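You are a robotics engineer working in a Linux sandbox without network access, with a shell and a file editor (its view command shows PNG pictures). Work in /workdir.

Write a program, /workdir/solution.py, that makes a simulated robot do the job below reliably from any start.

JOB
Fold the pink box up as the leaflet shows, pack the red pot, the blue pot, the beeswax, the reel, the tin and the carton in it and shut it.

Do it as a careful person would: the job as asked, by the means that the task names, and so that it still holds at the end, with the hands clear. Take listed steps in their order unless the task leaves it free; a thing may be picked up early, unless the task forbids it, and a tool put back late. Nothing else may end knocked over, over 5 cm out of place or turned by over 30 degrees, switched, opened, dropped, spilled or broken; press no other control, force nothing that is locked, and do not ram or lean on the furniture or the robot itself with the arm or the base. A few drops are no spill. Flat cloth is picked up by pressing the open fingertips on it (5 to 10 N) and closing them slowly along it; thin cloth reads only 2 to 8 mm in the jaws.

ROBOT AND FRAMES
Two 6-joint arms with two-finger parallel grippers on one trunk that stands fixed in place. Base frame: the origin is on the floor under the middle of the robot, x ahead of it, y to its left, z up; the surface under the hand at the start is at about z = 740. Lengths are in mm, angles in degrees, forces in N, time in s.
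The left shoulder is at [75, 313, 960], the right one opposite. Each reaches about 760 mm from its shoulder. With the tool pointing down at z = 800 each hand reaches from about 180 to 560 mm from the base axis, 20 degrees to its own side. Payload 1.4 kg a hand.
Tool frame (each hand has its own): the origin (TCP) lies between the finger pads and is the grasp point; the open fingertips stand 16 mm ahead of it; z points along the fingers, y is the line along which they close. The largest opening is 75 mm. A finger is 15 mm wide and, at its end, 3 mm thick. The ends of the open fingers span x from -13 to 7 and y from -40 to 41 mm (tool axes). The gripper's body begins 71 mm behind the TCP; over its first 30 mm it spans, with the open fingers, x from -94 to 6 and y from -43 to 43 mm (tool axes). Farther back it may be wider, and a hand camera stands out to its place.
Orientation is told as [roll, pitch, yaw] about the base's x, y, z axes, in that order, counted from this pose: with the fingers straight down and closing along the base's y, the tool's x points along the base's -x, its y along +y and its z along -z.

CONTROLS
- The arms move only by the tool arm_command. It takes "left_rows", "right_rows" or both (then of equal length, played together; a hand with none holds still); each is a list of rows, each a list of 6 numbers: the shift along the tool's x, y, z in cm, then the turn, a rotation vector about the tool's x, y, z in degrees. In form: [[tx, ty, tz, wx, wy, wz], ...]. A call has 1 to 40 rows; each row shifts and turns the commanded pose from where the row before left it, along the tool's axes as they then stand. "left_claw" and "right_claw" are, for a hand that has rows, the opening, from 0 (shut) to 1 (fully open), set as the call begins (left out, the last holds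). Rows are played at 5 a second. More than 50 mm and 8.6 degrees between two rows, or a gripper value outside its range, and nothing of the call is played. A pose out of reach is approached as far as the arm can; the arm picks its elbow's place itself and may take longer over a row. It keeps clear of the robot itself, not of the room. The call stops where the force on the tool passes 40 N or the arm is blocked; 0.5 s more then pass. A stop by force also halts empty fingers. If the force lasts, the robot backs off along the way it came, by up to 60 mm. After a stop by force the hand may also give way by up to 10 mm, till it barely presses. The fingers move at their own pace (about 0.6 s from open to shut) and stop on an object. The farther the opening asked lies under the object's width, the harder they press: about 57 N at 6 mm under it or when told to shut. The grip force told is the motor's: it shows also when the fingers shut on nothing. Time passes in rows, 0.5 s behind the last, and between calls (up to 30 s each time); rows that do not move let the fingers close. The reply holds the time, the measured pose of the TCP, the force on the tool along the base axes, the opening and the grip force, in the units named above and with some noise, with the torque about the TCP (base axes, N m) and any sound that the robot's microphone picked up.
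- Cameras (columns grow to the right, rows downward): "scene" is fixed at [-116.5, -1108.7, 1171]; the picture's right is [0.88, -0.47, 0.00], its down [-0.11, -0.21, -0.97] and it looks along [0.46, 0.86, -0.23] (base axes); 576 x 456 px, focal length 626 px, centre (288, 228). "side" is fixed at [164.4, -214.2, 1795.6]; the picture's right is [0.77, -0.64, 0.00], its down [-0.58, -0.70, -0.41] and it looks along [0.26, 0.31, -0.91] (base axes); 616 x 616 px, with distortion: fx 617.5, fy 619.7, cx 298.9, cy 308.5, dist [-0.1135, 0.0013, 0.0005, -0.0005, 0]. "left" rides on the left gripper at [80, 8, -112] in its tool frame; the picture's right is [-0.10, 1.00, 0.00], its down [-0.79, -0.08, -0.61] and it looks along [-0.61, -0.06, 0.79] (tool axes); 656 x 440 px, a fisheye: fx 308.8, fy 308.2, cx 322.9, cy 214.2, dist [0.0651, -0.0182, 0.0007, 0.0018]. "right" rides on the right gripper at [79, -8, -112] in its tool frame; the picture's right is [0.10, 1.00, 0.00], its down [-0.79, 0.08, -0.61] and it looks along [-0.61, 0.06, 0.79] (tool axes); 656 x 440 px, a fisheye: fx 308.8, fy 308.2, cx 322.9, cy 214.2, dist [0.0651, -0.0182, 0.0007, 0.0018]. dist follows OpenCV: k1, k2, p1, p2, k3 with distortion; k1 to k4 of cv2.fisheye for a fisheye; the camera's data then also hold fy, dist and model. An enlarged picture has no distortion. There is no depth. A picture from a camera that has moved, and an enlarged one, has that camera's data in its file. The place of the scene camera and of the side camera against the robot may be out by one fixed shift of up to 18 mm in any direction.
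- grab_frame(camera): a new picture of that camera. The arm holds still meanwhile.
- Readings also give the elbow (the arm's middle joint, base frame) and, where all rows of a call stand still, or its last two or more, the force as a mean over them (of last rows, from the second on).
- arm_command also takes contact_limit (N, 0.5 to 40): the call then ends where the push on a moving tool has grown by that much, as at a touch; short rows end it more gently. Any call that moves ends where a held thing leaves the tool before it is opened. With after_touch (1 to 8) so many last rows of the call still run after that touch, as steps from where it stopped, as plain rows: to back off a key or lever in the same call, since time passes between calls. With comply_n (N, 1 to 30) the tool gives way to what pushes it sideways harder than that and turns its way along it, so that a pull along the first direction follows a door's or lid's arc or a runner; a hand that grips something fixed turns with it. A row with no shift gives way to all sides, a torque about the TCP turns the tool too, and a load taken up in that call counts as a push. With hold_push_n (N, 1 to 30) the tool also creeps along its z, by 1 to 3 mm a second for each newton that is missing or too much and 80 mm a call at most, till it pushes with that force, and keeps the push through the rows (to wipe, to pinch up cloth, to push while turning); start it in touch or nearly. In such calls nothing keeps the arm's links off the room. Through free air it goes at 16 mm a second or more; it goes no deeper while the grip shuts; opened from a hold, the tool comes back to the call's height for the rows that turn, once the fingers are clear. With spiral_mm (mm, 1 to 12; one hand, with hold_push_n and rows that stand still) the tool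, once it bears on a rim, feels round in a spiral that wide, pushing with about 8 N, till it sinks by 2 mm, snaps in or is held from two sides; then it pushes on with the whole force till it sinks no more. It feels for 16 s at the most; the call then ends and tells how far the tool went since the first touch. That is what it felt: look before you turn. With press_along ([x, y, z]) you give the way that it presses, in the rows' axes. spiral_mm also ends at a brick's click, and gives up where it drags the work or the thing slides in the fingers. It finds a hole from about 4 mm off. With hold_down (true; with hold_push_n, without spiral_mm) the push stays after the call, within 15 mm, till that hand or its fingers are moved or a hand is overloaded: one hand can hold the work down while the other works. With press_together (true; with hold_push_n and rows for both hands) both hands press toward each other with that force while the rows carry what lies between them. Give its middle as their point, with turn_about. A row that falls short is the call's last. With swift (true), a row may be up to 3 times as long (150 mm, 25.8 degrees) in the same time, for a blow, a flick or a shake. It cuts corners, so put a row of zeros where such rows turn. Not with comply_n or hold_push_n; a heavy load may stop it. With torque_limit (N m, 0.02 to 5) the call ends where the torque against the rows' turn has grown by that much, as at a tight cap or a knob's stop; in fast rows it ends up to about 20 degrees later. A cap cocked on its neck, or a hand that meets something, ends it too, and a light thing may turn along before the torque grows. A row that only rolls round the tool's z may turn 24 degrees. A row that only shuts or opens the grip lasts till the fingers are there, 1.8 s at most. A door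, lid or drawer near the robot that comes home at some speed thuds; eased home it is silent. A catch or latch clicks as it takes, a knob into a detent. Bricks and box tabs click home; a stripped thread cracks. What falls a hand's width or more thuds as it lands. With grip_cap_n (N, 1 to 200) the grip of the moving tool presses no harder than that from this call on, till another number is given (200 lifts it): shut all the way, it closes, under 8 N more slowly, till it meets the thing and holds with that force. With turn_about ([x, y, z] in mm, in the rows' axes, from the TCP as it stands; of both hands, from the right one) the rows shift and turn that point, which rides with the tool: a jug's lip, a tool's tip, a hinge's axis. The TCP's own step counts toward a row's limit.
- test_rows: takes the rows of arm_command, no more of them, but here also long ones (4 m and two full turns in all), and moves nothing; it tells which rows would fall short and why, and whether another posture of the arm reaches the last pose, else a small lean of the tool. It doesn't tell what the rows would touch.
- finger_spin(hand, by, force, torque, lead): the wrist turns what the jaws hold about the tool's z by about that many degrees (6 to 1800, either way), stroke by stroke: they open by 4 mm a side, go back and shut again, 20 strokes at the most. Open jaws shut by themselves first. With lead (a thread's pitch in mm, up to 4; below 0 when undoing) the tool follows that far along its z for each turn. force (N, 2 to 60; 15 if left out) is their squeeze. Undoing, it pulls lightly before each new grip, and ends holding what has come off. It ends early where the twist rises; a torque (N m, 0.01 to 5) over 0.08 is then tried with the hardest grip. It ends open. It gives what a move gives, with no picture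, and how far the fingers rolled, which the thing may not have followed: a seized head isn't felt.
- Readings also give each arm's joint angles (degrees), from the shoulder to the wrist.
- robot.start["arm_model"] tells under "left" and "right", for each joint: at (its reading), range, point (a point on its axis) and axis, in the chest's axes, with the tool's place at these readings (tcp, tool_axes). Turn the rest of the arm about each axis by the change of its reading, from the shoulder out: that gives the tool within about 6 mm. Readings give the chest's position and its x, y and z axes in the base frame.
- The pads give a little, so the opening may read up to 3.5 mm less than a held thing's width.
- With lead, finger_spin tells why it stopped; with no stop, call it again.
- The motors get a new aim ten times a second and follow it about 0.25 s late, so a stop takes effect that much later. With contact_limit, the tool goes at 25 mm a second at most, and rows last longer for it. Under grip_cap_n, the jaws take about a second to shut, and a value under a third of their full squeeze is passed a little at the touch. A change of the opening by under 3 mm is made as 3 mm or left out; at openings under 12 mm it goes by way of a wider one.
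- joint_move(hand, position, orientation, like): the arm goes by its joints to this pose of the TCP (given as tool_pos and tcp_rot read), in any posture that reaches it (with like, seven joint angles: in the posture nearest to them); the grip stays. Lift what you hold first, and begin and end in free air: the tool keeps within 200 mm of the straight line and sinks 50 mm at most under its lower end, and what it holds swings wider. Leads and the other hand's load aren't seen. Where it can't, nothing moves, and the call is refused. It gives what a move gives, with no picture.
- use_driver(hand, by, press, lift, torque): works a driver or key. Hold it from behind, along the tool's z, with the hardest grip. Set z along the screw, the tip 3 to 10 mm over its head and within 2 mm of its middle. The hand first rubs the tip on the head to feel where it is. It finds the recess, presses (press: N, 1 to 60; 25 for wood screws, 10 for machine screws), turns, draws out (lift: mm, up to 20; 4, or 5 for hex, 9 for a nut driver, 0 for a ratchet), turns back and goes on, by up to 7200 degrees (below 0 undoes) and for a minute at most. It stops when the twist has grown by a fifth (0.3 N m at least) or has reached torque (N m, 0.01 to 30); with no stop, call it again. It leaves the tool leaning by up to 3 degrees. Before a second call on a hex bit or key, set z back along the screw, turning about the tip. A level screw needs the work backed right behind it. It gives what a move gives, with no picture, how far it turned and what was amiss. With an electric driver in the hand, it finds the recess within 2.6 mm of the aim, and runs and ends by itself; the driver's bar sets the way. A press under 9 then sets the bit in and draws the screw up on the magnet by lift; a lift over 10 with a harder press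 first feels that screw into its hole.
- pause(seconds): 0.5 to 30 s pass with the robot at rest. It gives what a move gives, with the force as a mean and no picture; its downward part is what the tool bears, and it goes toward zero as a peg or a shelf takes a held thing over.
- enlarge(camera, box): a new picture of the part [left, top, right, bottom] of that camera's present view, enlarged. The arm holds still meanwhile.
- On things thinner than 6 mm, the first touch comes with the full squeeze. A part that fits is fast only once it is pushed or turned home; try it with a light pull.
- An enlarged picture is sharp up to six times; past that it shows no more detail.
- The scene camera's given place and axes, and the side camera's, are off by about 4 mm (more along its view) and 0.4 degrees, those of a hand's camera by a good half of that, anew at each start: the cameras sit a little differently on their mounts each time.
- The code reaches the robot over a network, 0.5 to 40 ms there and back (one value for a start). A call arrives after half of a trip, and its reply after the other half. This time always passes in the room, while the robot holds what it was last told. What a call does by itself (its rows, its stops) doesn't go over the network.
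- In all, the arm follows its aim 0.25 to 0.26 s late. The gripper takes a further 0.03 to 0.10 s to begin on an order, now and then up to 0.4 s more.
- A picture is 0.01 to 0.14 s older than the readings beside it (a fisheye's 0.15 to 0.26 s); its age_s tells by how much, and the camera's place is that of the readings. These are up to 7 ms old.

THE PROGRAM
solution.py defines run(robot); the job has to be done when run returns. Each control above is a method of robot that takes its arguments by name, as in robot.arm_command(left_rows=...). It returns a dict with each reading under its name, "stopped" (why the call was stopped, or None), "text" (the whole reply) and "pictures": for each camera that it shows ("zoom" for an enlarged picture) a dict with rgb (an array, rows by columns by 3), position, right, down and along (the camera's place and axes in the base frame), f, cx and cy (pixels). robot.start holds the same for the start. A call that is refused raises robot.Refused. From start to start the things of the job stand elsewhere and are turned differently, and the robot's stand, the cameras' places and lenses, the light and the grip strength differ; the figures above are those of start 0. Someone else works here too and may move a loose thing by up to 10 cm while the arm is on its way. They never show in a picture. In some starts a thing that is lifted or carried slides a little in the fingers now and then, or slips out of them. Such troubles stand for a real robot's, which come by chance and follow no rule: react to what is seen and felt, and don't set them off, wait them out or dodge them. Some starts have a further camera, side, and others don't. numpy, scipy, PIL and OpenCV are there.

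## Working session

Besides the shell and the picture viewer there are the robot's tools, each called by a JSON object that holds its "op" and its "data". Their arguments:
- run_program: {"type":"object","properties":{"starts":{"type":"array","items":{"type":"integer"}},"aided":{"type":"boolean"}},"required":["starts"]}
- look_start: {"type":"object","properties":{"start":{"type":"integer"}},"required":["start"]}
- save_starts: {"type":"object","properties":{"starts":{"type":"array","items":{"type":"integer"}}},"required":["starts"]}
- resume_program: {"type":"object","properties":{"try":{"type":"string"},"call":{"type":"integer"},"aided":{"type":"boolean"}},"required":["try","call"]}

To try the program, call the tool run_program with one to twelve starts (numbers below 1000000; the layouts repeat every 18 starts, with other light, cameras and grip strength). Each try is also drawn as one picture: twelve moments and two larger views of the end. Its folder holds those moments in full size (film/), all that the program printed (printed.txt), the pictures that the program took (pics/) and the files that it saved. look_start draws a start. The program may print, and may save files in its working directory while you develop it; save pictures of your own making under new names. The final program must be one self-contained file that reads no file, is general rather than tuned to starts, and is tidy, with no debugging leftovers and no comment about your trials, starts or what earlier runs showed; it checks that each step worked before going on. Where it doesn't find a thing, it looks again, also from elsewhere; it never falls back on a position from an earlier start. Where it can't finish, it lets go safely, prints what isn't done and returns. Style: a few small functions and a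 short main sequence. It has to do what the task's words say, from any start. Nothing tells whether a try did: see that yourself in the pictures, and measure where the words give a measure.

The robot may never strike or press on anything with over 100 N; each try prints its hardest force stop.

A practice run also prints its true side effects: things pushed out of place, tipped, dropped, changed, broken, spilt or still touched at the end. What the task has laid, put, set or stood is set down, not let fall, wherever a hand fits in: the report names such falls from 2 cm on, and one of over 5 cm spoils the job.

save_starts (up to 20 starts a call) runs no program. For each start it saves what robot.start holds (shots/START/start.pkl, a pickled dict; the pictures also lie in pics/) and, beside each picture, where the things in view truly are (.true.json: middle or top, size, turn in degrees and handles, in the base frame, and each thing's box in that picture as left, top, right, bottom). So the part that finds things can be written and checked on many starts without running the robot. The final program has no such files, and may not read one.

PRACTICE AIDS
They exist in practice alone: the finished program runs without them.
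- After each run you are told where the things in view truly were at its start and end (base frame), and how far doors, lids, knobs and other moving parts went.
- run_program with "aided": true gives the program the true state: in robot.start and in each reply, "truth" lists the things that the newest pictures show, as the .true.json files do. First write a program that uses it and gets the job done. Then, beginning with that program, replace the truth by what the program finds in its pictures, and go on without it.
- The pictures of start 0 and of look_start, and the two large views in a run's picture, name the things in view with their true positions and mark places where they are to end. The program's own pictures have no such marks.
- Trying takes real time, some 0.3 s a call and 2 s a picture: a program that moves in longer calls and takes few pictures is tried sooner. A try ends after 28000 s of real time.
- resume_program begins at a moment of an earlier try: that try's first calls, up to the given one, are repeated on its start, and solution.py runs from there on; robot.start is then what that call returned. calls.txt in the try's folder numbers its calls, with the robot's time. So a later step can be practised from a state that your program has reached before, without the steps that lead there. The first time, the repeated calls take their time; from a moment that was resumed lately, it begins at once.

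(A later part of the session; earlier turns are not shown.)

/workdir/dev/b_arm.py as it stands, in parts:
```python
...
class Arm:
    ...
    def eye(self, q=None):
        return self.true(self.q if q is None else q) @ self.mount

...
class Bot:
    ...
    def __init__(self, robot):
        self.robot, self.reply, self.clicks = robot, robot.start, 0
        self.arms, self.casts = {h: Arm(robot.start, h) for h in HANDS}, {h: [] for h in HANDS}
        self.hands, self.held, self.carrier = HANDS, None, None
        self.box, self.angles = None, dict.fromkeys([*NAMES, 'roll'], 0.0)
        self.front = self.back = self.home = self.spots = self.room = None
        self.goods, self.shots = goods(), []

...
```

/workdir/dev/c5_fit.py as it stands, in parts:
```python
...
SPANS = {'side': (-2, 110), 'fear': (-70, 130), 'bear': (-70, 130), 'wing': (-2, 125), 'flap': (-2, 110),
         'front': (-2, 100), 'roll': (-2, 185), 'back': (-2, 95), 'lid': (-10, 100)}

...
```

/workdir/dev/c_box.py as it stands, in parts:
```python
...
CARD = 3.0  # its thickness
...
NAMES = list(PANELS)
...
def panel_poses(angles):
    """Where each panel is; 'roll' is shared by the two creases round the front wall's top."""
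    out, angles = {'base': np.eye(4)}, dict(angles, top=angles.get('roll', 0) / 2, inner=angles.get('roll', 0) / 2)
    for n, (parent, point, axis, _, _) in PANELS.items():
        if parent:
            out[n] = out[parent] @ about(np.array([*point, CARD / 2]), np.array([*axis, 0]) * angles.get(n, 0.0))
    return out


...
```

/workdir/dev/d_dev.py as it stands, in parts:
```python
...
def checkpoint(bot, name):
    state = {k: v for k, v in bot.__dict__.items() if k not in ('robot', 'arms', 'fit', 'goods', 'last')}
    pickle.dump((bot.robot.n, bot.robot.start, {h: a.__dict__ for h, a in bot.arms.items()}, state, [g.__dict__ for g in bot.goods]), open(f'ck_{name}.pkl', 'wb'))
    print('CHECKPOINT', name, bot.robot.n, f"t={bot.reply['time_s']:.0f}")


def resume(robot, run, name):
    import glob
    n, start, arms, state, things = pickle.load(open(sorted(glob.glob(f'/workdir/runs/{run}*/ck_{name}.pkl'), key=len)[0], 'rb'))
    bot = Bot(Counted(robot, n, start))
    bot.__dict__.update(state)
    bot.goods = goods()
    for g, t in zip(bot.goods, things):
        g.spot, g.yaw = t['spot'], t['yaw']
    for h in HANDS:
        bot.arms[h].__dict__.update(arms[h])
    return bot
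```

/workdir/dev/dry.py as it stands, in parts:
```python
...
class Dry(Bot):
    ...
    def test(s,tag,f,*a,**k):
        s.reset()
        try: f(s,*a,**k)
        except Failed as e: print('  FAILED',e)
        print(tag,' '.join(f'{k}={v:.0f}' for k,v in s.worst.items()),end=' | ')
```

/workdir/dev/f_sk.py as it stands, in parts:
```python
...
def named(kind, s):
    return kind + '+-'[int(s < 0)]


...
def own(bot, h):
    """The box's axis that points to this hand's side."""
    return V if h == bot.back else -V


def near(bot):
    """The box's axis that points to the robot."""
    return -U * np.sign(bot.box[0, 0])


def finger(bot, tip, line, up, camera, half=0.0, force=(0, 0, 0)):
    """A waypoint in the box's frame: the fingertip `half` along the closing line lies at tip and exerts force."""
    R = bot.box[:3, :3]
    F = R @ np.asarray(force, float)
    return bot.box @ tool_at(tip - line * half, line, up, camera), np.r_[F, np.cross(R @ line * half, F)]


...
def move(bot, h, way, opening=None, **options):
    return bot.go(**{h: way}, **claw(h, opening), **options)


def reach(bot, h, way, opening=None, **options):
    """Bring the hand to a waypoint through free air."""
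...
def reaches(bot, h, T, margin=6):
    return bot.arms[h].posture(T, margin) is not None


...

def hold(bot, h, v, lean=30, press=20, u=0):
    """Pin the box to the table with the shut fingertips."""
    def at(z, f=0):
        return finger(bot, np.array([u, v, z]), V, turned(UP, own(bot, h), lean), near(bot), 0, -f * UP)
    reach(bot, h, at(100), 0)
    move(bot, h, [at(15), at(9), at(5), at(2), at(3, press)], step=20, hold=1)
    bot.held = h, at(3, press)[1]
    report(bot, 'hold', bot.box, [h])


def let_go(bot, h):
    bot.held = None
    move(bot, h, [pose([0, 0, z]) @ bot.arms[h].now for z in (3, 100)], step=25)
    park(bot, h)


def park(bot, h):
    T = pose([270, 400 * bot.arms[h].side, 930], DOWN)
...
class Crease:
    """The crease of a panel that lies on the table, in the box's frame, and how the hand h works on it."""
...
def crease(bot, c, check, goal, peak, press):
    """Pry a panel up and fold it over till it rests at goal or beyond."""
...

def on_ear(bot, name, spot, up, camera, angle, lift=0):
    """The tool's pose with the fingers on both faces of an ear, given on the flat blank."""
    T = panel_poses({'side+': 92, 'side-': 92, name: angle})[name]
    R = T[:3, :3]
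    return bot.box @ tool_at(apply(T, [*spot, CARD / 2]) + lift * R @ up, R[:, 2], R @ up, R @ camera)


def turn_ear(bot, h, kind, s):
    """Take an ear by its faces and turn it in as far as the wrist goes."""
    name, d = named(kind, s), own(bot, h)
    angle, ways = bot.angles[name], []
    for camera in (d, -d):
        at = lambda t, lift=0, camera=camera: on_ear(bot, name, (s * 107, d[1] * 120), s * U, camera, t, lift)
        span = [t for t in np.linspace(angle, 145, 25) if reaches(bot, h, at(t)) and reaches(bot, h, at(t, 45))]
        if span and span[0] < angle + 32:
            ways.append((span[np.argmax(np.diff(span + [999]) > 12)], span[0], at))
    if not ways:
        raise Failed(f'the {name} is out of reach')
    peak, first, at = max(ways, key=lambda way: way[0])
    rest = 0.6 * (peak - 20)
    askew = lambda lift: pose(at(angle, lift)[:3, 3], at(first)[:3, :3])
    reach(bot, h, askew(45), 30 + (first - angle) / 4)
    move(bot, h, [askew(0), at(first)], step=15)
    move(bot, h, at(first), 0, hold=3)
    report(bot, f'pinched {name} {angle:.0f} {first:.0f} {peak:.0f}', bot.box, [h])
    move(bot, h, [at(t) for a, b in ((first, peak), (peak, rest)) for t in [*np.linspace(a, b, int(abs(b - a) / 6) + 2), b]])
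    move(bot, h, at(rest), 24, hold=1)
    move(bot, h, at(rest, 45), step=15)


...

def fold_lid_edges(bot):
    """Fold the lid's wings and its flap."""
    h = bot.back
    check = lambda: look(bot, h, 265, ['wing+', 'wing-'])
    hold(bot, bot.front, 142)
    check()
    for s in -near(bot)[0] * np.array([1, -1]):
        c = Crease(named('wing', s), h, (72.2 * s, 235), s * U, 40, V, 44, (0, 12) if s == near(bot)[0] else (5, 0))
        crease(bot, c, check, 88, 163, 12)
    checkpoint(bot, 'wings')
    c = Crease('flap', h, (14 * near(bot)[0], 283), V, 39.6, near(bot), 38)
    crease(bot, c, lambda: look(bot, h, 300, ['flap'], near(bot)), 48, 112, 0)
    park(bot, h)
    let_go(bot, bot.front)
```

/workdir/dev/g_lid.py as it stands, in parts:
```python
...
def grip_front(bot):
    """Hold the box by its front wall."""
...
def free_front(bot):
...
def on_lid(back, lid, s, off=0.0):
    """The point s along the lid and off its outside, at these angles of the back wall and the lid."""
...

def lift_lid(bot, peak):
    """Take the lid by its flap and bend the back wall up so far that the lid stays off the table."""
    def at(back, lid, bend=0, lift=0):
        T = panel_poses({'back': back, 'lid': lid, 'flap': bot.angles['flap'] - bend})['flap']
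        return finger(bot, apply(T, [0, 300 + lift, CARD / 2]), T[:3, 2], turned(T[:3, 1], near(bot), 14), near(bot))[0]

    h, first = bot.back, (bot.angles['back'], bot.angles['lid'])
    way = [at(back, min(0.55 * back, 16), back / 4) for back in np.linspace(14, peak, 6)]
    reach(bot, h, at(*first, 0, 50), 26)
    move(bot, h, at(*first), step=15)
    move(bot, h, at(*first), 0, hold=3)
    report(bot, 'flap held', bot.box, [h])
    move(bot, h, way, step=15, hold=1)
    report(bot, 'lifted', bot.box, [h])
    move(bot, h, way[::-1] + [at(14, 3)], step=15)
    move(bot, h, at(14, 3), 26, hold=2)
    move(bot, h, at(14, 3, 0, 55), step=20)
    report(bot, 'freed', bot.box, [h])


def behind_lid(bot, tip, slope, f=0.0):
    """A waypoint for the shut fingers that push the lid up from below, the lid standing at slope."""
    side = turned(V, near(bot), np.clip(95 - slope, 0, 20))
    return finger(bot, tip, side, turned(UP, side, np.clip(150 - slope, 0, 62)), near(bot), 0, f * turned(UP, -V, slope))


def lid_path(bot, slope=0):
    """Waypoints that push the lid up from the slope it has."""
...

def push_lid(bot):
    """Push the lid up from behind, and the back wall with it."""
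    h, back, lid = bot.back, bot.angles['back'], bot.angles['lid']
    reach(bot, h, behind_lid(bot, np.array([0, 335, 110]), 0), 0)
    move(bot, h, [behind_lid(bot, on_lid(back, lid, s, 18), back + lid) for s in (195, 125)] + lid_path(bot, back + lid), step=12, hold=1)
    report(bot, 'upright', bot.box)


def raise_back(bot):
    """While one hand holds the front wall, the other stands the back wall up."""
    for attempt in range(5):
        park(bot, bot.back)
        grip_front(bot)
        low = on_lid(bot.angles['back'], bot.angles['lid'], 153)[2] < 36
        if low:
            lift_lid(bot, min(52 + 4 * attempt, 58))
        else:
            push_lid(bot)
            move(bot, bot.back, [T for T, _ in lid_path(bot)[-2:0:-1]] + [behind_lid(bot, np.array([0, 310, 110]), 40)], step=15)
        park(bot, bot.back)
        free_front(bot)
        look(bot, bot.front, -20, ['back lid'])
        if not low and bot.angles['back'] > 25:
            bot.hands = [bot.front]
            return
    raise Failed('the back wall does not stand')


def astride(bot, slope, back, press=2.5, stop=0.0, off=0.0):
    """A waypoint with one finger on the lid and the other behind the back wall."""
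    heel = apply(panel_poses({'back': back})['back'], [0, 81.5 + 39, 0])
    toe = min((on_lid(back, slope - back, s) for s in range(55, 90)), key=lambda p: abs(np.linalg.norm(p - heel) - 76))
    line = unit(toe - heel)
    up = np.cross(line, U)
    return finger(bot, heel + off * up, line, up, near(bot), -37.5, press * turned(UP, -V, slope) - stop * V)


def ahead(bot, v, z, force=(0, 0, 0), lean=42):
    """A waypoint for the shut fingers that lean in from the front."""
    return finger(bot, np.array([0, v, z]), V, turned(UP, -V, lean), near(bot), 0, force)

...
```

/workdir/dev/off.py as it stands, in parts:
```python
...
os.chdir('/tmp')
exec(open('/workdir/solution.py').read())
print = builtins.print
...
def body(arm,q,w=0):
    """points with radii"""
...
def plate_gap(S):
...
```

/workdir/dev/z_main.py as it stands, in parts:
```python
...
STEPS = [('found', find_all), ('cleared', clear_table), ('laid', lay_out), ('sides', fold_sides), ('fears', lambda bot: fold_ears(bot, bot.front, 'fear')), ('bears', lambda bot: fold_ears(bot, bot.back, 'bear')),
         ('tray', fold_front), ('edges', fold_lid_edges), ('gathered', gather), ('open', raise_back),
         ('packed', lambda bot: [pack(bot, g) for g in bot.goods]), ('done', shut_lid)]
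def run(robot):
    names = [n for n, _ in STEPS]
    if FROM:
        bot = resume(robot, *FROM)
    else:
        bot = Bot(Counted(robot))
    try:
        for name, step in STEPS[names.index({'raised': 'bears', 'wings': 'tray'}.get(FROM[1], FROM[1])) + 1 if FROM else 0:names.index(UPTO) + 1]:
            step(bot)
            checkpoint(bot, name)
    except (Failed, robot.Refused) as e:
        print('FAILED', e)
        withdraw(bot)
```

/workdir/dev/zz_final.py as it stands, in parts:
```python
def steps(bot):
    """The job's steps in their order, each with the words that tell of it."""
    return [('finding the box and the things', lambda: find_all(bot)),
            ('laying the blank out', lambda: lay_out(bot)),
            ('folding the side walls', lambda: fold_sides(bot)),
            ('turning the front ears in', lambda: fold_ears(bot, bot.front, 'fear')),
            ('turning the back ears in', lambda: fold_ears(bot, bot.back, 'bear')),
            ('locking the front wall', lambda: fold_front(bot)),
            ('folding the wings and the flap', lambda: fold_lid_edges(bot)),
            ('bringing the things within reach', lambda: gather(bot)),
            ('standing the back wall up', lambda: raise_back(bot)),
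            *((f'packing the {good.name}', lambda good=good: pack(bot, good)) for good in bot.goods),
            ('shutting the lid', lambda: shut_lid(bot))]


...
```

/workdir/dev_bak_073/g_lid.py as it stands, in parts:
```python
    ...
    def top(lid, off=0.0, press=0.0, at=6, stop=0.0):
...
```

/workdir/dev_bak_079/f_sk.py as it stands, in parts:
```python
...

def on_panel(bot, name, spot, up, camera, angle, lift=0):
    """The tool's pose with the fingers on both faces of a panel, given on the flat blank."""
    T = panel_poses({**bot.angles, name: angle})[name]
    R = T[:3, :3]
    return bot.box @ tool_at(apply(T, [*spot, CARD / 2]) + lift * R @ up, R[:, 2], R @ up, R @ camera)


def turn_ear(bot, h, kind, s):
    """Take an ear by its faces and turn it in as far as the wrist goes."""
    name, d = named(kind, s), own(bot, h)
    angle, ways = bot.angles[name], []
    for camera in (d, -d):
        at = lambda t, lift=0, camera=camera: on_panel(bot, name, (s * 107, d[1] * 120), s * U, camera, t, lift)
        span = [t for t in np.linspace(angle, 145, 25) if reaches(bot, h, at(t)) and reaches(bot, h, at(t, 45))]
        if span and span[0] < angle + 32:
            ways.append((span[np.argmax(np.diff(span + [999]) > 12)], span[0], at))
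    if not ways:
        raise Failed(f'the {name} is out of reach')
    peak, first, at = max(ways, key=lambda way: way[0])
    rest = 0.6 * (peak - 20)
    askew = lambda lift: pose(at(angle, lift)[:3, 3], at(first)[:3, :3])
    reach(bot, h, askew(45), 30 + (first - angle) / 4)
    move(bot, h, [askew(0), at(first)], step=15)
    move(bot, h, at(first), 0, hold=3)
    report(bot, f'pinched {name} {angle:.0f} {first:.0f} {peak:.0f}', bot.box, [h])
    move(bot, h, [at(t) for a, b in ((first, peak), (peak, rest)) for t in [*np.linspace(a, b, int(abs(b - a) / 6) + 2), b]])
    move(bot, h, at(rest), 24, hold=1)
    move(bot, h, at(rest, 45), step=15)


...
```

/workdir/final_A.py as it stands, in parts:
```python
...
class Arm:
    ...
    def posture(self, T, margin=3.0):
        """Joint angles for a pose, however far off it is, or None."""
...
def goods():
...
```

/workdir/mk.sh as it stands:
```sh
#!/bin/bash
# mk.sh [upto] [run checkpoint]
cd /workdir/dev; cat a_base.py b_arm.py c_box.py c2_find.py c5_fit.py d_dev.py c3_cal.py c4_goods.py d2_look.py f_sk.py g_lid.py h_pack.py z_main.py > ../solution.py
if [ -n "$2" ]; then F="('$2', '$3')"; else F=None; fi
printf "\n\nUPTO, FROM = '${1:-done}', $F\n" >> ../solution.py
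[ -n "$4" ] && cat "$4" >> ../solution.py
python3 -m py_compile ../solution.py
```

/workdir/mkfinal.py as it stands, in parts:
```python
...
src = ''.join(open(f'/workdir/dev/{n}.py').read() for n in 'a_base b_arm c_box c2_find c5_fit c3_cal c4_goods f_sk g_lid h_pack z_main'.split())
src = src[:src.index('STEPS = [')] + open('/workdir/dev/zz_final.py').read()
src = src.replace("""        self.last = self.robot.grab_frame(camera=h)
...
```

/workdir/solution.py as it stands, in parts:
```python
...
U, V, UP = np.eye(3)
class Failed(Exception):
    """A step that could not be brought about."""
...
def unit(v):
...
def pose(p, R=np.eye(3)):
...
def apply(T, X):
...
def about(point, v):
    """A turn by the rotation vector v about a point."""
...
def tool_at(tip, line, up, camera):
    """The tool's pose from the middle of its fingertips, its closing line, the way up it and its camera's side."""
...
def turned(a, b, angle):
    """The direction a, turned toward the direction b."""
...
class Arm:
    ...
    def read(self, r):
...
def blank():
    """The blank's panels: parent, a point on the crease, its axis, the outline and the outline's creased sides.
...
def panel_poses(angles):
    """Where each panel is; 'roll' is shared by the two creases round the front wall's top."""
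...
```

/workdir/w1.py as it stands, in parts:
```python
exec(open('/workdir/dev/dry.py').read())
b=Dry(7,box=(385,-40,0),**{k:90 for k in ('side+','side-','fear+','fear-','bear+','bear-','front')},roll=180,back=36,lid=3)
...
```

```bash
cd /workdir && python3 - <<'EOF'
import re
def sub(f, a, b):
    s = open('dev/' + f).read()
    assert s.count(a) == 1, (f, a, s.count(a))
    open('dev/' + f, 'w').write(s.replace(a, b))
def cut(f, a, b):
    s = open('dev/' + f).read()
    i = s.index(a); j = s.index(b, i) if b else len(s)
    open('dev/' + f, 'w').write(s[:i].rstrip('\n') + ('\n\n\n' if b else '\n') + s[j:])
import shutil; shutil.copytree('dev','dev_bak_092',dirs_exist_ok=True)
cut('f_sk.py','def fold_lid_edges',None)
sub('f_sk.py','''def on_ear(bot, name, spot, up, camera, angle, lift=0):
    """The tool's pose with the fingers on both faces of an ear, given on the flat blank."""
    T = panel_poses({'side+': 92, 'side-': 92, name: angle})[name]''','''def on_panel(bot, name, spot, up, camera, angle, lift=0):
    """The tool's pose with the fingers on both faces of a panel; spot, up and camera are given on the flat blank."""
    T = panel_poses({**bot.angles, 'side+': 92, 'side-': 92, name: angle})[name]''')
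sub('f_sk.py','on_ear(bot, name, (s * 107','on_panel(bot, name, (s * 107')
cut('g_lid.py','def lift_lid','def behind_lid')
s=open('dev/g_lid.py').read()
i=s.index('def push_lid'); j=s.index('def astride')
new='''def push_lid(bot):
    """Push the lid up from behind, and the back wall with it; a lid that lies low is first raised by tipping the tray."""
    h, back, lid = bot.back, bot.angles['back'], bot.angles['lid']
    low, (grip, press) = on_lid(back, lid, 153)[2] < 60, (bot.arms[bot.front].goal, bot.held[1])
    if low:
        tipped = [about(apply(bot.box, -83 * V), a * bot.box[:3, 0]) @ grip for a in (8, 16, 24)]
        move(bot, bot.front, tipped, hold=1)
        report(bot, 'tipped', bot.box)
        back, lid = 20, 0
    reach(bot, h, behind_lid(bot, np.array([0, 365, 110]), 0), 0)
    move(bot, h, [behind_lid(bot, on_lid(back, lid, s, 18), back + lid) for s in (225, 125)], step=12)
    if low:
        report(bot, 'under', bot.box)
        move(bot, bot.front, tipped[1::-1] + [grip, (grip, press)])
        report(bot, 'set down', bot.box)
    move(bot, h, lid_path(bot, back + lid), step=12, hold=1)
    report(bot, 'upright', bot.box)


def raise_back(bot):
    """While one hand holds the front wall, the other stands the back wall up."""
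    for _ in range(4):
        park(bot, bot.back)
        grip_front(bot)
        push_lid(bot)
        move(bot, bot.back, [T for T, _ in lid_path(bot)[-2:0:-1]] + [behind_lid(bot, np.array([0, 320, 110]), 40)], step=15)
        park(bot, bot.back)
        free_front(bot)
        look(bot, bot.front, -20, ['back lid'])
        if bot.angles['back'] > 25:
            bot.hands = [bot.front]
            return
    raise Failed('the back wall does not stand')


def beyond_lid(bot, T, far):
    """Waypoints that take the hand from this pose along the lid, past its end, and over it."""
    R = bot.box[:3, :3] @ panel_poses(bot.angles)['lid'][:3, :3]
    return [pose(R @ [0, far, z]) @ T for z in (0, 55)]


def come_along_lid(bot, T, far, opening):
    end, over = beyond_lid(bot, T, far)
    reach(bot, bot.back, over, opening)
    move(bot, bot.back, [end, T], step=15)


def turn_edge(bot, name, spot, up, most, far):
    """Take a wing or the flap by its faces, and turn it in as far as the wrist goes or up to most."""
    h, angle = bot.back, bot.angles[name]
    at = lambda t: on_panel(bot, name, spot, up, near(bot), t)
    peak = next((t for t in range(most, 60, -3) if reaches(bot, h, at(t), 4)), 60)
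    rest = 0.63 * (peak - 24)
    come_along_lid(bot, at(angle), far, 30)
    move(bot, h, at(angle), 0, hold=3)
    report(bot, f'pinched {name} {angle:.0f} {peak:.0f}', bot.box, [h])
    move(bot, h, [at(t) for t in np.linspace(angle, peak, 20)], hold=1)
    report(bot, 'peak', bot.box, [h])
    move(bot, h, [at(t) for t in np.linspace(peak, rest, 10)])
    move(bot, h, at(rest), 26, hold=1)
    report(bot, 'let go', bot.box, [h])
    move(bot, h, [on_panel(bot, name, spot, up, near(bot), rest, lift) for lift in (35, 70)], step=20)


def set_wing(bot, s, up):
    """Squeeze a half-turned wing flat against the lid, so that it stays square."""
    h, name = bot.back, named('wing', s)

    def at(angle, spare=0):
        heel, edge = np.array([47 * s, 232, 0]), np.array([72.2 * s, 232, 1.5]) + 41 * turned(s * U, UP, min(angle, 128))
        line = unit(edge - heel)
        out, wide = s * np.cross(V, line), line @ (edge - heel) * min(1, (172 - angle) / 44) + 3
        tool = tool_at(heel + 6 * out + wide / 2 * line, line, up[1] * V + s * up[0] * out, near(bot))
        return bot.box @ panel_poses(bot.angles)['lid'] @ tool, wide

    angle = bot.angles[name]
    come_along_lid(bot, at(angle)[0], 100, 75)
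    report(bot, f'astride {name} {angle:.0f}', bot.box, [h])
    for t in (t for t in (75, 95, 112, 128, 150) if t > angle + 5):
        move(bot, h, *at(t), hold=1)
        report(bot, f'wing {t} {at(t)[1]:.0f}', bot.box, [h])
    move(bot, h, at(168)[0], 0, hold=4)
    report(bot, 'squeezed', bot.box, [h])
    move(bot, h, at(128)[0], 62, hold=1)
    move(bot, h, [at(t)[0] for t in (112, 95)] + beyond_lid(bot, at(95)[0], 100), step=20)


def fold_lid_edges(bot):
    """Fold the lid's wings in, then its flap."""
    hold(bot, bot.front, 45)
    for _ in range(8):
        look(bot, bot.back, 200, ['back lid', 'wing+', 'wing-', 'flap'], near(bot), 215)
        wings = [s for s in (1, -1) if bot.angles[named('wing', s)] < 86]
        if not wings and bot.angles['flap'] >= 46:
            park(bot, bot.back)
            let_go(bot, bot.front)
            look(bot, bot.front, -20, ['back lid'])
            return
        for s in wings:
            up = turned(V, near(bot), 32 * (s == near(bot)[0]))
            if bot.angles[named('wing', s)] < 45:
                turn_edge(bot, named('wing', s), (97 * s, 243), up, 125, 90)
            else:
                set_wing(bot, s, up)
        if not wings:
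            turn_edge(bot, 'flap', (0, 298), turned(V, near(bot), 35), 114, 45)
    raise Failed("the lid's wings and flap do not stay folded")


'''
open('dev/g_lid.py','w').write(s[:i]+new+s[j:])
sub('z_main.py',"('edges', fold_lid_edges), ('gathered', gather), ('open', raise_back),","('gathered', gather), ('open', raise_back), ('edges', fold_lid_edges),")
EOF
./mk.sh done; cp solution.py /tmp/devsol.py; sed -i "s#/workdir/solution.py#/tmp/devsol.py#" dev/off.py; echo 'cp ../solution.py /tmp/devsol.py' >> mk.sh
cat > w2.py <<'EOF'
exec(open('/workdir/dev/dry.py').read())
def look(bot, h, v, groups, side=None, height=95):
    lean, side = (18, own(bot, h)) if side is None else (8, side); z=height
    reach(bot, h, finger(bot, np.array([0, v, z]) + (lean < 10) * 0.4 * (z - 95) * side, np.cross(UP, side), turned(UP, side, lean), side), 75, hold=2)
def report(bot,tag,*a):
    if tag.startswith('pinched'): print(tag[8:],end=' ')
for box,back in (((385,-40,0),36),((372,-20,-7),33),((400,-52,5),42),((372,-50,6),42),((400,-20,-6),33),((385,40,180),36)):
    b=Dry(7,box=box,**{k:90 for k in ('side+','side-','fear+','fear-','bear+','bear-','front')},roll=180)
    print('\n',box,back); park(b,b.back); park(b,b.front)
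    grip_front(b); b.test('push',push_lid); free_front(b); park(b,b.back); b.angles.update(back=back,lid=3); print()
    hold(b,b.front,45); L=lambda b:look(b,b.back,200,[],near(b),215); b.test('look',L); print()
    for s in (1,-1):
        up = turned(V, near(b), 32 * (s == near(b)[0]))
        b.test('turn',turn_edge,named('wing', s), (97 * s, 243), up, 125, 90)
    b.test('look',L); print()
    for s in (1,-1):
        up = turned(V, near(b), 32 * (s == near(b)[0])); b.angles[named('wing',s)]=58
        b.test('set',set_wing,s,up)
    b.test('look',L); print()
    b.test('flap',turn_edge,'flap', (0, 298), turned(V, near(b), 35), 114, 45); b.test('look',L)
EOF
python3 w2.py | sed 's/off=[0-9]* //g; s/table=[-0-9]* //g'
```

```text
 (385, -40, 0) 36
push margin=24 plate=68 hands=90 rows=69 | 
look margin=20 plate=118 hands=168 rows=8 | 
wing+ 0 119 turn margin=4 plate=186 hands=151 rows=65 | wing- 0 113 turn margin=4 plate=-32 hands=160 rows=67 | look margin=20 plate=79 hands=168 rows=13 | 
set margin=12 plate=164 hands=133 rows=53 | set margin=10 plate=-10 hands=140 rows=54 | look margin=20 plate=52 hands=167 rows=12 | 
flap 0 114 flap margin=21 plate=44 hands=48 rows=64 | look margin=20 plate=108 hands=168 rows=5 | 
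 (372, -20, -7) 33
push margin=11 plate=79 hands=90 rows=68 | 
look margin=21 plate=117 hands=168 rows=8 | 
  FAILED the left hand does not reach [501. 233. 941.]
turn margin=99 plate=999 hands=999 rows=0 | wing- 0 125 turn margin=13 plate=-25 hands=165 rows=86 | look margin=21 plate=99 hands=168 rows=13 | 
   eased left 10 [478. 228. 951.]
   eased left 10 [482. 260. 906.]
   eased left 10 [470. 258. 911.]
   eased left 10 [466. 226. 955.]
set margin=4 plate=187 hands=139 rows=53 |   FAILED the left hand does not reach [324. 249. 944.]
set margin=99 plate=999 hands=999 rows=0 | look margin=6 plate=182 hands=163 rows=12 | 
flap 0 114 flap margin=22 plate=53 hands=64 rows=64 | look margin=21 plate=108 hands=168 rows=5 | 
 (400, -52, 5) 42
push margin=25 plate=44 hands=90 rows=69 | 
look margin=19 plate=116 hands=168 rows=9 | 
wing+ 0 125 turn margin=14 plate=184 hands=141 rows=83 | wing- 0 83 turn margin=5 plate=-15 hands=152 rows=59 | look margin=19 plate=70 hands=168 rows=10 | 
set margin=20 plate=157 hands=122 rows=51 | set margin=8 plate=-14 hands=129 rows=54 | look margin=19 plate=70 hands=168 rows=11 | 
flap 0 105 flap margin=8 plate=50 hands=44 rows=53 | look margin=19 plate=119 hands=168 rows=5 | 
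 (372, -50, 6) 42
push margin=25 plate=9 hands=90 rows=69 | 
look margin=20 plate=113 hands=168 rows=9 | 
wing+ 0 125 turn margin=17 plate=153 hands=141 rows=83 |   FAILED the left hand does not reach [245. 145. 863.]
turn margin=21 plate=88 hands=208 rows=14 | look margin=20 plate=87 hands=168 rows=10 | 
set margin=21 plate=125 hands=122 rows=51 |   FAILED the left hand does not reach [272. 135. 860.]
set margin=19 plate=26 hands=197 rows=15 | look margin=20 plate=32 hands=168 rows=16 | 
flap 0 105 flap margin=4 plate=24 hands=36 rows=53 | look margin=20 plate=116 hands=168 rows=5 | 
 (400, -20, -6) 33
push margin=11 plate=109 hands=90 rows=68 | 
look margin=20 plate=120 hands=168 rows=8 | 
  FAILED the left hand does not reach [524. 235. 941.]
turn margin=99 plate=999 hands=999 rows=0 | wing- 0 125 turn margin=12 plate=-6 hands=165 rows=85 | look margin=20 plate=117 hands=168 rows=13 | 
   eased left 12 [502. 229. 951.]
   eased left 12 [505. 262. 906.]
   eased left 12 [494. 260. 911.]
   eased left 12 [490. 227. 955.]
set margin=3 plate=197 hands=139 rows=52 |   FAILED the left hand does not reach [351. 280. 900.]
set margin=3 plate=74 hands=223 rows=13 | look margin=4 plate=73 hands=168 rows=21 | 
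flap 0 114 flap margin=22 plate=78 hands=63 rows=64 | look margin=20 plate=119 hands=168 rows=5 | 
 (385, 40, 180) 36
push margin=24 plate=68 hands=90 rows=69 | 
look margin=20 plate=118 hands=168 rows=8 | 
wing+ 0 113 turn margin=4 plate=-32 hands=160 rows=66 | wing- 0 119 turn margin=4 plate=115 hands=151 rows=67 | look margin=17 plate=176 hands=167 rows=15 | 
set margin=10 plate=-10 hands=140 rows=57 | set margin=12 plate=55 hands=133 rows=54 | look margin=13 plate=176 hands=161 rows=11 | 
flap 0 114 flap margin=21 plate=44 hands=48 rows=64 | look margin=20 plate=108 hands=168 rows=5 | 
```

```bash
cd /workdir && cat > w3.py <<'EOF'
exec(open('/workdir/dev/dry.py').read())
ts=np.arange(0,131,10)
def cell(b,T,w=3):
    a=b.arms[b.back]; q=a.posture(T,4)
    return None if q is None else plate_gap(body(a,q+a.offset,w))
bs=[Dry(7,box=box,**{k:90 for k in ('side+','side-','fear+','fear-','bear+','bear-','front')},roll=180) for box in ((385,-40,0),(372,-20,-7),(400,-52,5),(372,-50,6),(400,-20,-6))]
print(' '*22,' '.join(f'{t:3d}' for t in ts),' | lifts 40 90')
for s,As in ((-1,(22,32,45)),(1,(-10,0,12))):
  for back,lid in ((36,3),(36,15),(36,28),(50,15),(60,20),(70,22)):
    for a in As:
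        row=[]
        for t,lift in [(t,0) for t in ts]+[(0,40),(0,90)]:
            c=[]
            for b in bs:
                b.angles.update(back=back,lid=lid); c.append(cell(b,on_panel(b,named('wing',s),(s*97,243),turned(V,s*U,a),near(b),t,lift)))
            row.append(f'{min(c):3.0f}' if None not in c else f' .{sum(x is None for x in c)}')
        print(f'{"far " if s>0 else "near"} {back} {lid} a={a:2d}'.ljust(22),' '.join(row))
EOF
python3 w3.py
```

```text
                         0  10  20  30  40  50  60  70  80  90 100 110 120 130  | lifts 40 90
near 36 3 a=22          .1   6  20  23  29  37  48  58  60  55  .1  .2  .3  .3   7  24
near 36 3 a=32          .2  .2  .1  16  23  34  47  59  61  .1  .2  .2  .3  .3  .2  15
near 36 3 a=45          .4  .4  .3  .1  15  30  45  60  .1  .2  .2  .3  .3  .5  .3  .3
near 36 15 a=22         14  32  37  42  49  58  68  76  75  .2  .2  .3  .5  .5  41  55
near 36 15 a=32         -6  13  26  34  44  54  66  78  .2  .2  .3  .3  .5  .5  20  42
near 36 15 a=45         .3 -13   7  24  35  47  .1  .2  .2  .3  .3  .5  .5  .5  .3  16
near 36 28 a=22         40  53  59  63  69  76  84  .1  .2  .3  .3  .5  .5  .5  67  75
near 36 28 a=32         17  31  44  55  62  70  79  .2  .3  .3  .5  .5  .5  .5  48  62
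near 36 28 a=45        -14   0  14  27  39  .1  .2  .3  .3  .5  .5  .5  .5  .5  12  43
near 50 15 a=22         50  63  68  73  78  85  92  .1  .2  .3  .5  .5  .5  .5  72  84
near 50 15 a=32         27  40  53  64  71  79  .1  .2  .3  .3  .5  .5  .5  .5  58  71
near 50 15 a=45         -4   9  23  35  47  .1  .2  .3  .4  .5  .5  .5  .5  .5  22  54
near 60 20 a=22         75  80  84  87  90  95  .1  .3  .3  .5  .5  .5  .5  .5  85 104
near 60 20 a=32         50  55  61  66  71  .1  .2  .3  .5  .5  .5  .5  .5  .5  78  91
near 60 20 a=45         16  21  26  32  .1  .2  .3  .5  .5  .5  .5  .5  .5  .5  43  73
near 70 22 a=22         84  83  82  82  82  .1  .3  .4  .5  .5  .5  .5  .5  .5  91 112
near 70 22 a=32         59  58  57  56  56  .2  .3  .5  .5  .5  .5  .5  .5  .5  84  99
near 70 22 a=45         24  23  22  21  .2  .3  .5  .5  .5  .5  .5  .5  .5  .5  52  81
far  36 3 a=-10        139 142 139 140 146 155 167 180 196 202  .2  .2  .3  .5 135 135
far  36 3 a= 0          .1  .1 163 163 165 170 178 188 200 205 202  .2  .2  .3  .2  .2
far  36 3 a=12          .3  .3  .3  .2  .2  .2  .1 200 208 208 202 189  .2  .2  .4  .5
far  36 15 a=-10       153 153 153 152 155 161 171 184 199 210 209 204  .2  .4 154 164
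far  36 15 a= 0        173 175 175 173 174 179 186 195 206 213 209 202  .2  .3  .1  .2
far  36 15 a=12         .3  .3  .3  .3  .2  .2  .1 210 216 218 211 197 175  .2  .4  .5
far  36 28 a=-10       166 166 167 166 168 174 182 194 208 219 218 215 201  .2 175 196
far  36 28 a= 0         .1  .1  .1 189 190 193 199 207 217 223 219 210 192  .2  .2  .3
far  36 28 a=12         .4  .4  .4  .4  .4  .3  .2  .1 228 227 220 202 181 162  .5  .5
far  50 15 a=-10       171 172 172 171 173 178 187 198 211 224 222 220 208  .2 183 206
far  50 15 a= 0         .1  .1  .1  .1 196 199 204 212 222 228 224 216 198  .2  .2  .3
far  50 15 a=12         .4  .4  .4  .4  .4  .4  .3  .1 222 232 225 207 186 168  .5  .5
far  60 20 a=-10       190 191 190 190 193 198 206 217 230 236 235 229 216 204 207  .2
far  60 20 a= 0         .4  .4  .4  .4  .4  .4  .2  .1  .1 220 231 220 204 190  .4  .5
far  60 20 a=12         .5  .5  .5  .5  .5  .5  .5  .5  .5  .5  .1 208 189 172  .5  .5
far  70 22 a=-10        .3  .3  .3  .3  .3  .3  .3  .2  .2  .2  .2  .2  .2  .2  .5  .5
far  70 22 a= 0         .5  .5  .5  .5  .5  .5  .5  .5  .5  .5  .5  .4  .3  .1  .5  .5
far  70 22 a=12         .5  .5  .5  .5  .5  .5  .5  .5  .5  .5  .5  .5  .4  .1  .5  .5
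```

```bash
cd /workdir && sed -e 's/for s,As in .*/for s,As in ((-1,(0,15,25,35,45)),):/' -e 's/turned(V,s\*U,a),near(b)/turned(V,s*U,a),-near(b)/' -e 's/ts=np.arange(0,131,10)/ts=np.arange(0,171,10)/' -e 's/(0,40),(0,90)/(40,40),(40,90)/' -e 's/((36,3),(36,15),(36,28),(50,15),(60,20),(70,22))/((36,3),(43,10),(50,15),(60,20))/' w3.py > w4.py; python3 w4.py
```

```text
                         0  10  20  30  40  50  60  70  80  90 100 110 120 130 140 150 160 170  | lifts 40 90
near 36 3 a= 0          .5  .5  .5  .5  .3  .3  .2  .2  60  65  57  45  35  29  23  23  29  23  .5  .5
near 36 3 a=15          .5  .5  .5  .3  .2  .2  51  57  65  73  67  62  58  58  59  63  62  59  .3  .3
near 36 3 a=25          .5  .5  .5  .3  .2  35  49  59  69  80  80  80  81  84  87  90  .1  .2  .2  .2
near 36 3 a=35          .5  .5  .5  .2  15  31  47  60  73  86  99 102 106 110  .1  .2  .3  .3  36  .2
near 36 3 a=45          .5  .5  .5  .1   4  23  39  59  75  90 104 113 116  .1  .3  .4  .5  .5  28  52
near 43 10 a= 0         .5  .5  .5  .3  .2  .2  75  78  83  80  69  61  57  56  60  57  56  59  .3  .4
near 43 10 a=15         .5  .4  .3  .2  .2  63  76  83  90  98  97  95  95  97 100  97  96  95  .2  .2
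near 43 10 a=25         .5  .3  .2  .2  45  57  71  84  94 103 111 115 119 122 124 125  .1  .2  66  89
near 43 10 a=35         .5  .3  .2  17  33  47  60  76  95 106 111 116 119  .1  .2  .3  .4  .4  56  82
near 43 10 a=45         .5  .3  .2  -0  15  30  43  61  83 106 112 116  .2  .4  .5  .5  .5  .5  45  74
near 50 15 a= 0         .5  .5  .3  .2  .2  83  92  99 103 105  98  92  90  91  93  90  91  93  .2  .2
near 50 15 a=15         .5  .3  .2  .2  62  73  84  96 106 111 115 119 122 125 127 129 129 129  87 112
near 50 15 a=25         .4  .3  .2  44  53  65  77  90 104 111 115 119 122 125  .1  .1  .2  .2  79 105
near 50 15 a=35         .3  .2  .1  26  36  49  59  74  92 111 115 119  .3  .5  .5  .5  .5  .5  67  97
near 50 15 a=45         .3  .2  -3   7  18  29  40  57  78 102  .3  .5  .5  .5  .5  .5  .5  .5  50  87
near 60 20 a= 0         .5  .4  .2  .1  84  91  98 106 112 116 119 123 126 125 126 127 126 126 107 137
near 60 20 a=15         .4  .2  .2  63  68  77  88  97 111 117 120 123 126 129 131  .1  .1 136  97 126
near 60 20 a=25         .3  .2  41  45  49  59  69  80  96  .1  .3  .4  .5  .5  .5  .5  .5  .5  86 116
near 60 20 a=35         .3  .2  21  25  30  42  49  62  .3  .4  .5  .5  .5  .5  .5  .5  .5  .5  63 106
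near 60 20 a=45         .2  .1   1   5  14  21  .2  .3  .4  .5  .5  .5  .5  .5  .5  .5  .5  .5  39  .2
```

```bash
cd /workdir && python3 - <<'EOF'
def sub(f, a, b):
    s = open('dev/' + f).read()
    assert s.count(a) == 1, (f, a, s.count(a))
    open('dev/' + f, 'w').write(s.replace(a, b))
import shutil
shutil.copy('dev/g_lid.py','dev/g_lid_air.py')
shutil.copy('dev_bak_092/f_sk.py','dev/f_sk.py')
s=open('dev/f_sk.py').read(); s=s[:s.index('def fold_lid_edges')].rstrip('\n')+'\n'; open('dev/f_sk.py','w').write(s)
sub('f_sk.py','''def hold(bot, h, v, lean=30, press=20, u=0):
    """Pin the box to the table with the shut fingertips."""
    def at(z, f=0):
        return finger(bot, np.array([u, v, z]), V, turned(UP, own(bot, h), lean), near(bot), 0, -f * UP)
    reach(bot, h, at(100), 0)
    move(bot, h, [at(15), at(9), at(5), at(2), at(3, press)], step=20, hold=1)
''','''def hold(bot, h, v, lean=30, press=20, u=0, arc=()):
    """Pin the box to the table with the shut fingertips, which come down by way of the arc's points."""
    def at(z, f=0, v=v):
        return finger(bot, np.array([u, v, z]), V, turned(UP, own(bot, h), lean), near(bot), 0, -f * UP)

    above = [at(z, 0, v) for _, v, z in arc] or [at(100)]
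    reach(bot, h, above[0], 0)
    move(bot, h, above[1:] + [at(15), at(9), at(5), at(2), at(3, press)], step=20, hold=1)
''')
s=open('dev/g_lid.py').read()
i=s.index('def push_lid'); j=s.index('def astride')
new='''def push_lid(bot):
    """Push the lid up from behind, and the back wall with it. To get under a low lid, the tray is tipped forward."""
    h, back, lid, grip = bot.back, bot.angles['back'], bot.angles['lid'], bot.arms[bot.front].goal
    low, longer = on_lid(back, lid, 153)[2] < 60, 30 * (bot.angles['flap'] < 30)
    tipped = [about(apply(bot.box, -83 * V), a * bot.box[:3, 0]) @ grip for a in (0, 8, 16, 24)]
    if low:
        move(bot, bot.front, tipped, hold=1)
        report(bot, 'tipped', bot.box)
        back, lid = 20, 0
    reach(bot, h, behind_lid(bot, np.array([0, 335 + longer, 110]), 0), 0)
    move(bot, h, [behind_lid(bot, on_lid(back, lid, s, 18), back + lid) for s in (195 + longer, 125)], step=12)
    if low:
        report(bot, 'under', bot.box)
        move(bot, bot.front, tipped[::-1] + [(grip, bot.held[1])])
        report(bot, 'set down', bot.box)
    move(bot, h, lid_path(bot, back + lid), step=12, hold=1)
    report(bot, 'upright', bot.box)


def raise_back(bot):
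    """While one hand holds the front wall, the other folds the back wall up, till it keeps the lid off the table."""
    for _ in range(4):
        park(bot, bot.back)
        look(bot, bot.front, -20, ['back lid'])
        if bot.angles['back'] > 25:
            bot.hands = [bot.front]
            return
        grip_front(bot)
        push_lid(bot)
        down = [T for T, _ in lid_path(bot)[-2:0:-1]]
        move(bot, bot.back, down + [behind_lid(bot, np.array([0, 320, 110]), 40)], step=15)
        park(bot, bot.back)
        free_front(bot)
    raise Failed('the back wall does not stand')


def lay_on_lid(bot):
    """Press the lid down and hold it, so that the table backs it; the tray tips up meanwhile."""
    back, lid = bot.angles['back'], bot.angles['lid']
    arc = [on_lid(back, lid, 12, -70)] + [on_lid(back * t, lid * t, 12, -off) for t, off in ((1, 12), (1, 3), (0.7, 3), (0.45, 3))]
    hold(bot, bot.front, 142, arc=arc)
    bot.angles.update(back=0.0, lid=0.0, tip=25.0)


def set_upright(bot):
    """Lift the lid by its flap till the box stands on its tray again."""
    def at(back, lift=0):
        T = panel_poses({'back': back, 'lid': back / 12, 'flap': bot.angles['flap']})['flap']
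        return finger(bot, apply(T, [0, 300 + lift, CARD / 2]), T[:3, 2], turned(T[:3, 1], near(bot), 14), near(bot))[0]

    h = bot.back
    reach(bot, h, at(0, 50), 26)
    move(bot, h, at(0), step=15)
    move(bot, h, at(0), 0, hold=3)
    report(bot, 'flap held', bot.box, [h])
    let_go(bot, bot.front)
    report(bot, 'let go', bot.box, [h])
    move(bot, h, [at(back) for back in range(4, 37, 4)], step=15, hold=1)
    report(bot, 'lifted', bot.box, [h])
    move(bot, h, at(36), 26, hold=2)
    move(bot, h, at(36, 55), step=20)
    report(bot, 'freed', bot.box, [h])
    bot.angles.update(back=36.0, lid=3.0, tip=0.0)


def fold_lid_edges(bot):
    """Fold the lid's wings and its flap."""
    h = bot.back
    check = lambda: look(bot, h, 265, ['wing+', 'wing-', 'tip'])
    lay_on_lid(bot)
    check()
    for s in -near(bot)[0] * np.array([1, -1]):
        c = Crease(named('wing', s), h, (72.2 * s, 235), s * U, 40, V, 44, (0, 12) if s == near(bot)[0] else (5, 0))
        crease(bot, c, check, 88, 163, 12)
    c = Crease('flap', h, (14 * near(bot)[0], 283), V, 39.6, near(bot), 38)
    crease(bot, c, lambda: look(bot, h, 300, ['flap', 'tip'], near(bot)), 48, 112, 0)
    checkpoint(bot, 'flap')
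    set_upright(bot)
    raise_back(bot)


'''
open('dev/g_lid.py','w').write(s[:i]+new+s[j:])
sub('c_box.py','''    """Where each panel is; 'roll' is shared by the two creases round the front wall's top."""
    out, angles = {'base': np.eye(4)}, dict(angles, top=angles.get('roll', 0) / 2, inner=angles.get('roll', 0) / 2)
''','''    """Where each panel is.

    'roll' is shared by the two creases round the front wall's top; 'tip' raises the tray while the lid stays put.
    """
    half, tip = angles.get('roll', 0) / 2, angles.get('tip', 0)
    angles = dict(angles, top=half, inner=half, back=angles.get('back', 0) + tip)
    out = {'base': about(np.array([0, 81.5, CARD / 2]), -tip * U)}
''')
sub('c5_fit.py',"'lid': (-10, 100)}","'lid': (-10, 100), 'tip': (0, 48)}")
sub('b_arm.py',"[*NAMES, 'roll']","[*NAMES, 'roll', 'tip']")
sub('d_dev.py',"    bot.goods = goods()\n","    bot.goods = goods()\n    bot.angles.setdefault('tip', 0.0)\n")
sub('z_main.py',"'wings': 'tray'","'flap': 'open'")
sub('zz_final.py',"""            ('folding the wings and the flap', lambda: fold_lid_edges(bot)),
""","")
sub('zz_final.py',"""            ('standing the back wall up', lambda: raise_back(bot)),
""","""            ('folding the back wall up', lambda: raise_back(bot)),
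            ('folding the wings and the flap', lambda: fold_lid_edges(bot)),
""")
EOF
./mk.sh edges 091_start68 tray; cat > w2.py <<'EOF'
exec(open('/workdir/dev/dry.py').read())
for box,back in (((385,-40,0),36),((372,-20,-7),33),((400,-52,5),42),((372,-50,6),42),((400,-20,-6),33),((385,40,180),36)):
    b=Dry(7,box=box,**{k:90 for k in ('side+','side-','fear+','fear-','bear+','bear-','front')},roll=180)
    print('\n',box,back); park(b,b.back); park(b,b.front)
    grip_front(b); b.test('push',push_lid); free_front(b); park(b,b.back); b.angles.update(back=back,lid=3)
    b.test('lay',lay_on_lid); b.angles['flap']=55; b.test('upright',set_upright)
EOF
python3 w2.py | sed 's/off=[0-9]* //g'
```

```text
 (385, -40, 0) 36
push margin=24 plate=68 hands=90 rows=72 table=26 | lay margin=48 plate=88 hands=300 rows=31 table=2 | upright margin=24 plate=70 hands=136 rows=65 table=3 | 
 (372, -20, -7) 33
push margin=11 plate=79 hands=90 rows=71 table=26 | lay margin=55 plate=83 hands=283 rows=31 table=2 | upright margin=24 plate=86 hands=136 rows=66 table=3 | 
 (400, -52, 5) 42
push margin=25 plate=44 hands=90 rows=72 table=26 | lay margin=41 plate=97 hands=312 rows=31 table=2 | upright margin=24 plate=57 hands=136 rows=66 table=3 | 
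 (372, -50, 6) 42
push margin=25 plate=9 hands=90 rows=72 table=26 | lay margin=44 plate=67 hands=308 rows=31 table=2 | upright margin=24 plate=23 hands=136 rows=66 table=3 | 
 (400, -20, -6) 33
push margin=11 plate=109 hands=90 rows=71 table=26 | lay margin=50 plate=111 hands=285 rows=31 table=2 | upright margin=24 plate=99 hands=136 rows=65 table=3 | 
 (385, 40, 180) 36
push margin=24 plate=68 hands=90 rows=72 table=26 | lay margin=48 plate=88 hands=300 rows=31 table=2 | upright margin=24 plate=70 hands=136 rows=65 table=3 | 
```

{"op": "resume_program", "data": {"try": "091_start68", "call": 382, "aided": true}}

```text
start 68: the program ran to its end; ended at 994 s after 153 calls; force stops 0; side effects: none; picture: runs/093_start68/film.png
truly, at the start (base frame, mm): pink box middle [288.0, -92.0, 741.0], turned 17.0 degrees; red pot middle [436.0, 96.0, 751.0], turned 14.0 degrees; pink box inside top [287.0, -91.0, 743.0], turned 17.0 degrees; blue pot middle [499.0, -81.0, 751.0], turned -133.0 degrees; beeswax middle [481.0, -156.0, 749.0], turned 38.0 degrees; reel middle [466.0, 20.0, 750.0], turned -159.0 degrees; tin middle [560.0, 40.0, 749.0], turned 65.0 degrees; carton middle [500.0, -267.0, 750.0], turned 54.0 degrees; pink box front wall middle [318.0, -194.0, 741.0], turned to -0.0 degrees (shut 90.0, open 0.0); pink box wall top middle [326.0, -220.0, 741.0], turned to -0.0 degrees (shut 90.0, open 0.0); pink box inner wall middle [334.0, -246.0, 741.0], turned to 0.0 degrees (shut 90.0, open 0.0); pink box right front ear middle [415.0, -167.0, 741.0], turned to -0.0 degrees (shut 90.0, open 0.0); pink box left front ear middle [222.0, -224.0, 741.0], turned to -0.0 degrees (shut 90.0, open 0.0); pink box right side middle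 [384.0, -64.0, 741.0], turned to -0.0 degrees (shut 90.0, open 0.0); pink box left side middle [191.0, -121.0, 741.0], turned to -0.0 degrees (shut 90.0, open 0.0); pink box lid middle [229.0, 105.0, 741.0], turned to 0.0 degrees (shut 90.0, open 0.0)
truly, at the end (base frame, mm): pink box middle [395.0, -30.0, 741.0], turned 5.0 degrees; red pot middle [557.0, -175.0, 751.0], turned -19.0 degrees; pink box inside top [395.0, -28.0, 743.0], turned 5.0 degrees; blue pot middle [561.0, -101.0, 751.0], turned -137.0 degrees; beeswax middle [572.0, -258.0, 749.0], turned 31.0 degrees; reel middle [511.0, -343.0, 750.0], turned 157.0 degrees; tin middle [381.0, -171.0, 749.0], turned 37.0 degrees; carton middle [586.0, -342.0, 750.0], turned 85.0 degrees; pink box lid flap middle [369.0, 259.0, 815.0], turned to 0.9 degrees (shut 90.0, open 0.0); purple t-shirt middle [347.0, 519.0, 765.0], its own corners (two of the hem, then the upper outer ends) [[280.0, 517.0, 742.0], [346.0, 494.0, 767.0], [324.0, 599.0, 741.0], [326.0, 441.0, 741.0]], the middle of its top edge [417.0, 591.0, 741.0], 20% lying open; pink box left lid wing middle [287.0, 164.0, 783.0], turned to 0.2 degrees (shut 90.0, open 0.0); pink box lid middle [377.0, 169.0, 782.0], turned to 1.9 degrees (shut 90.0, open 0.0); pink box right lid wing middle [452.0, 172.0, 801.0], turned to 80.7 degrees (shut 90.0, open 0.0); teal peg bar middle [336.0, -678.0, 753.0], turned -87.0 degrees; pink box left front ear middle [355.0, -112.0, 766.0], turned to 89.6 degrees (shut 90.0, open 0.0); pink box wall top middle [402.0, -108.0, 790.0], turned to 88.8 degrees (shut 90.0, open 0.0)
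truly, parts that move: pink box front wall turns from 90 (shut) to 0 (open) degrees: -0 at the start, -0.3 to 90.6 on the way, 89.4 at the end; pink box wall top turns from 90 (shut) to 0 (open) degrees: -0 at the start, -1 to 97.7 on the way, 88.8 at the end; pink box inner wall turns from 90 (shut) to 0 (open) degrees: 0 at the start, 0 to 111.7 on the way, 90.2 at the end; pink box right front ear turns from 90 (shut) to 0 (open) degrees: -0 at the start, -38.3 to 172.1 on the way, 89.6 at the end; pink box left front ear turns from 90 (shut) to 0 (open) degrees: -0 at the start, -78.8 to 172.1 on the way, 89.6 at the end; pink box right side turns from 90 (shut) to 0 (open) degrees: -0 at the start, -0 to 149.2 on the way, 91.4 at the end; pink box left side turns from 90 (shut) to 0 (open) degrees: -0 at the start, -0 to 161.3 on the way, 89.9 at the end; pink box lid turns from 90 (shut) to 0 (open) degrees: 0 at the start, -0.7 to 19.5 on the way, 1.9 at the end
```

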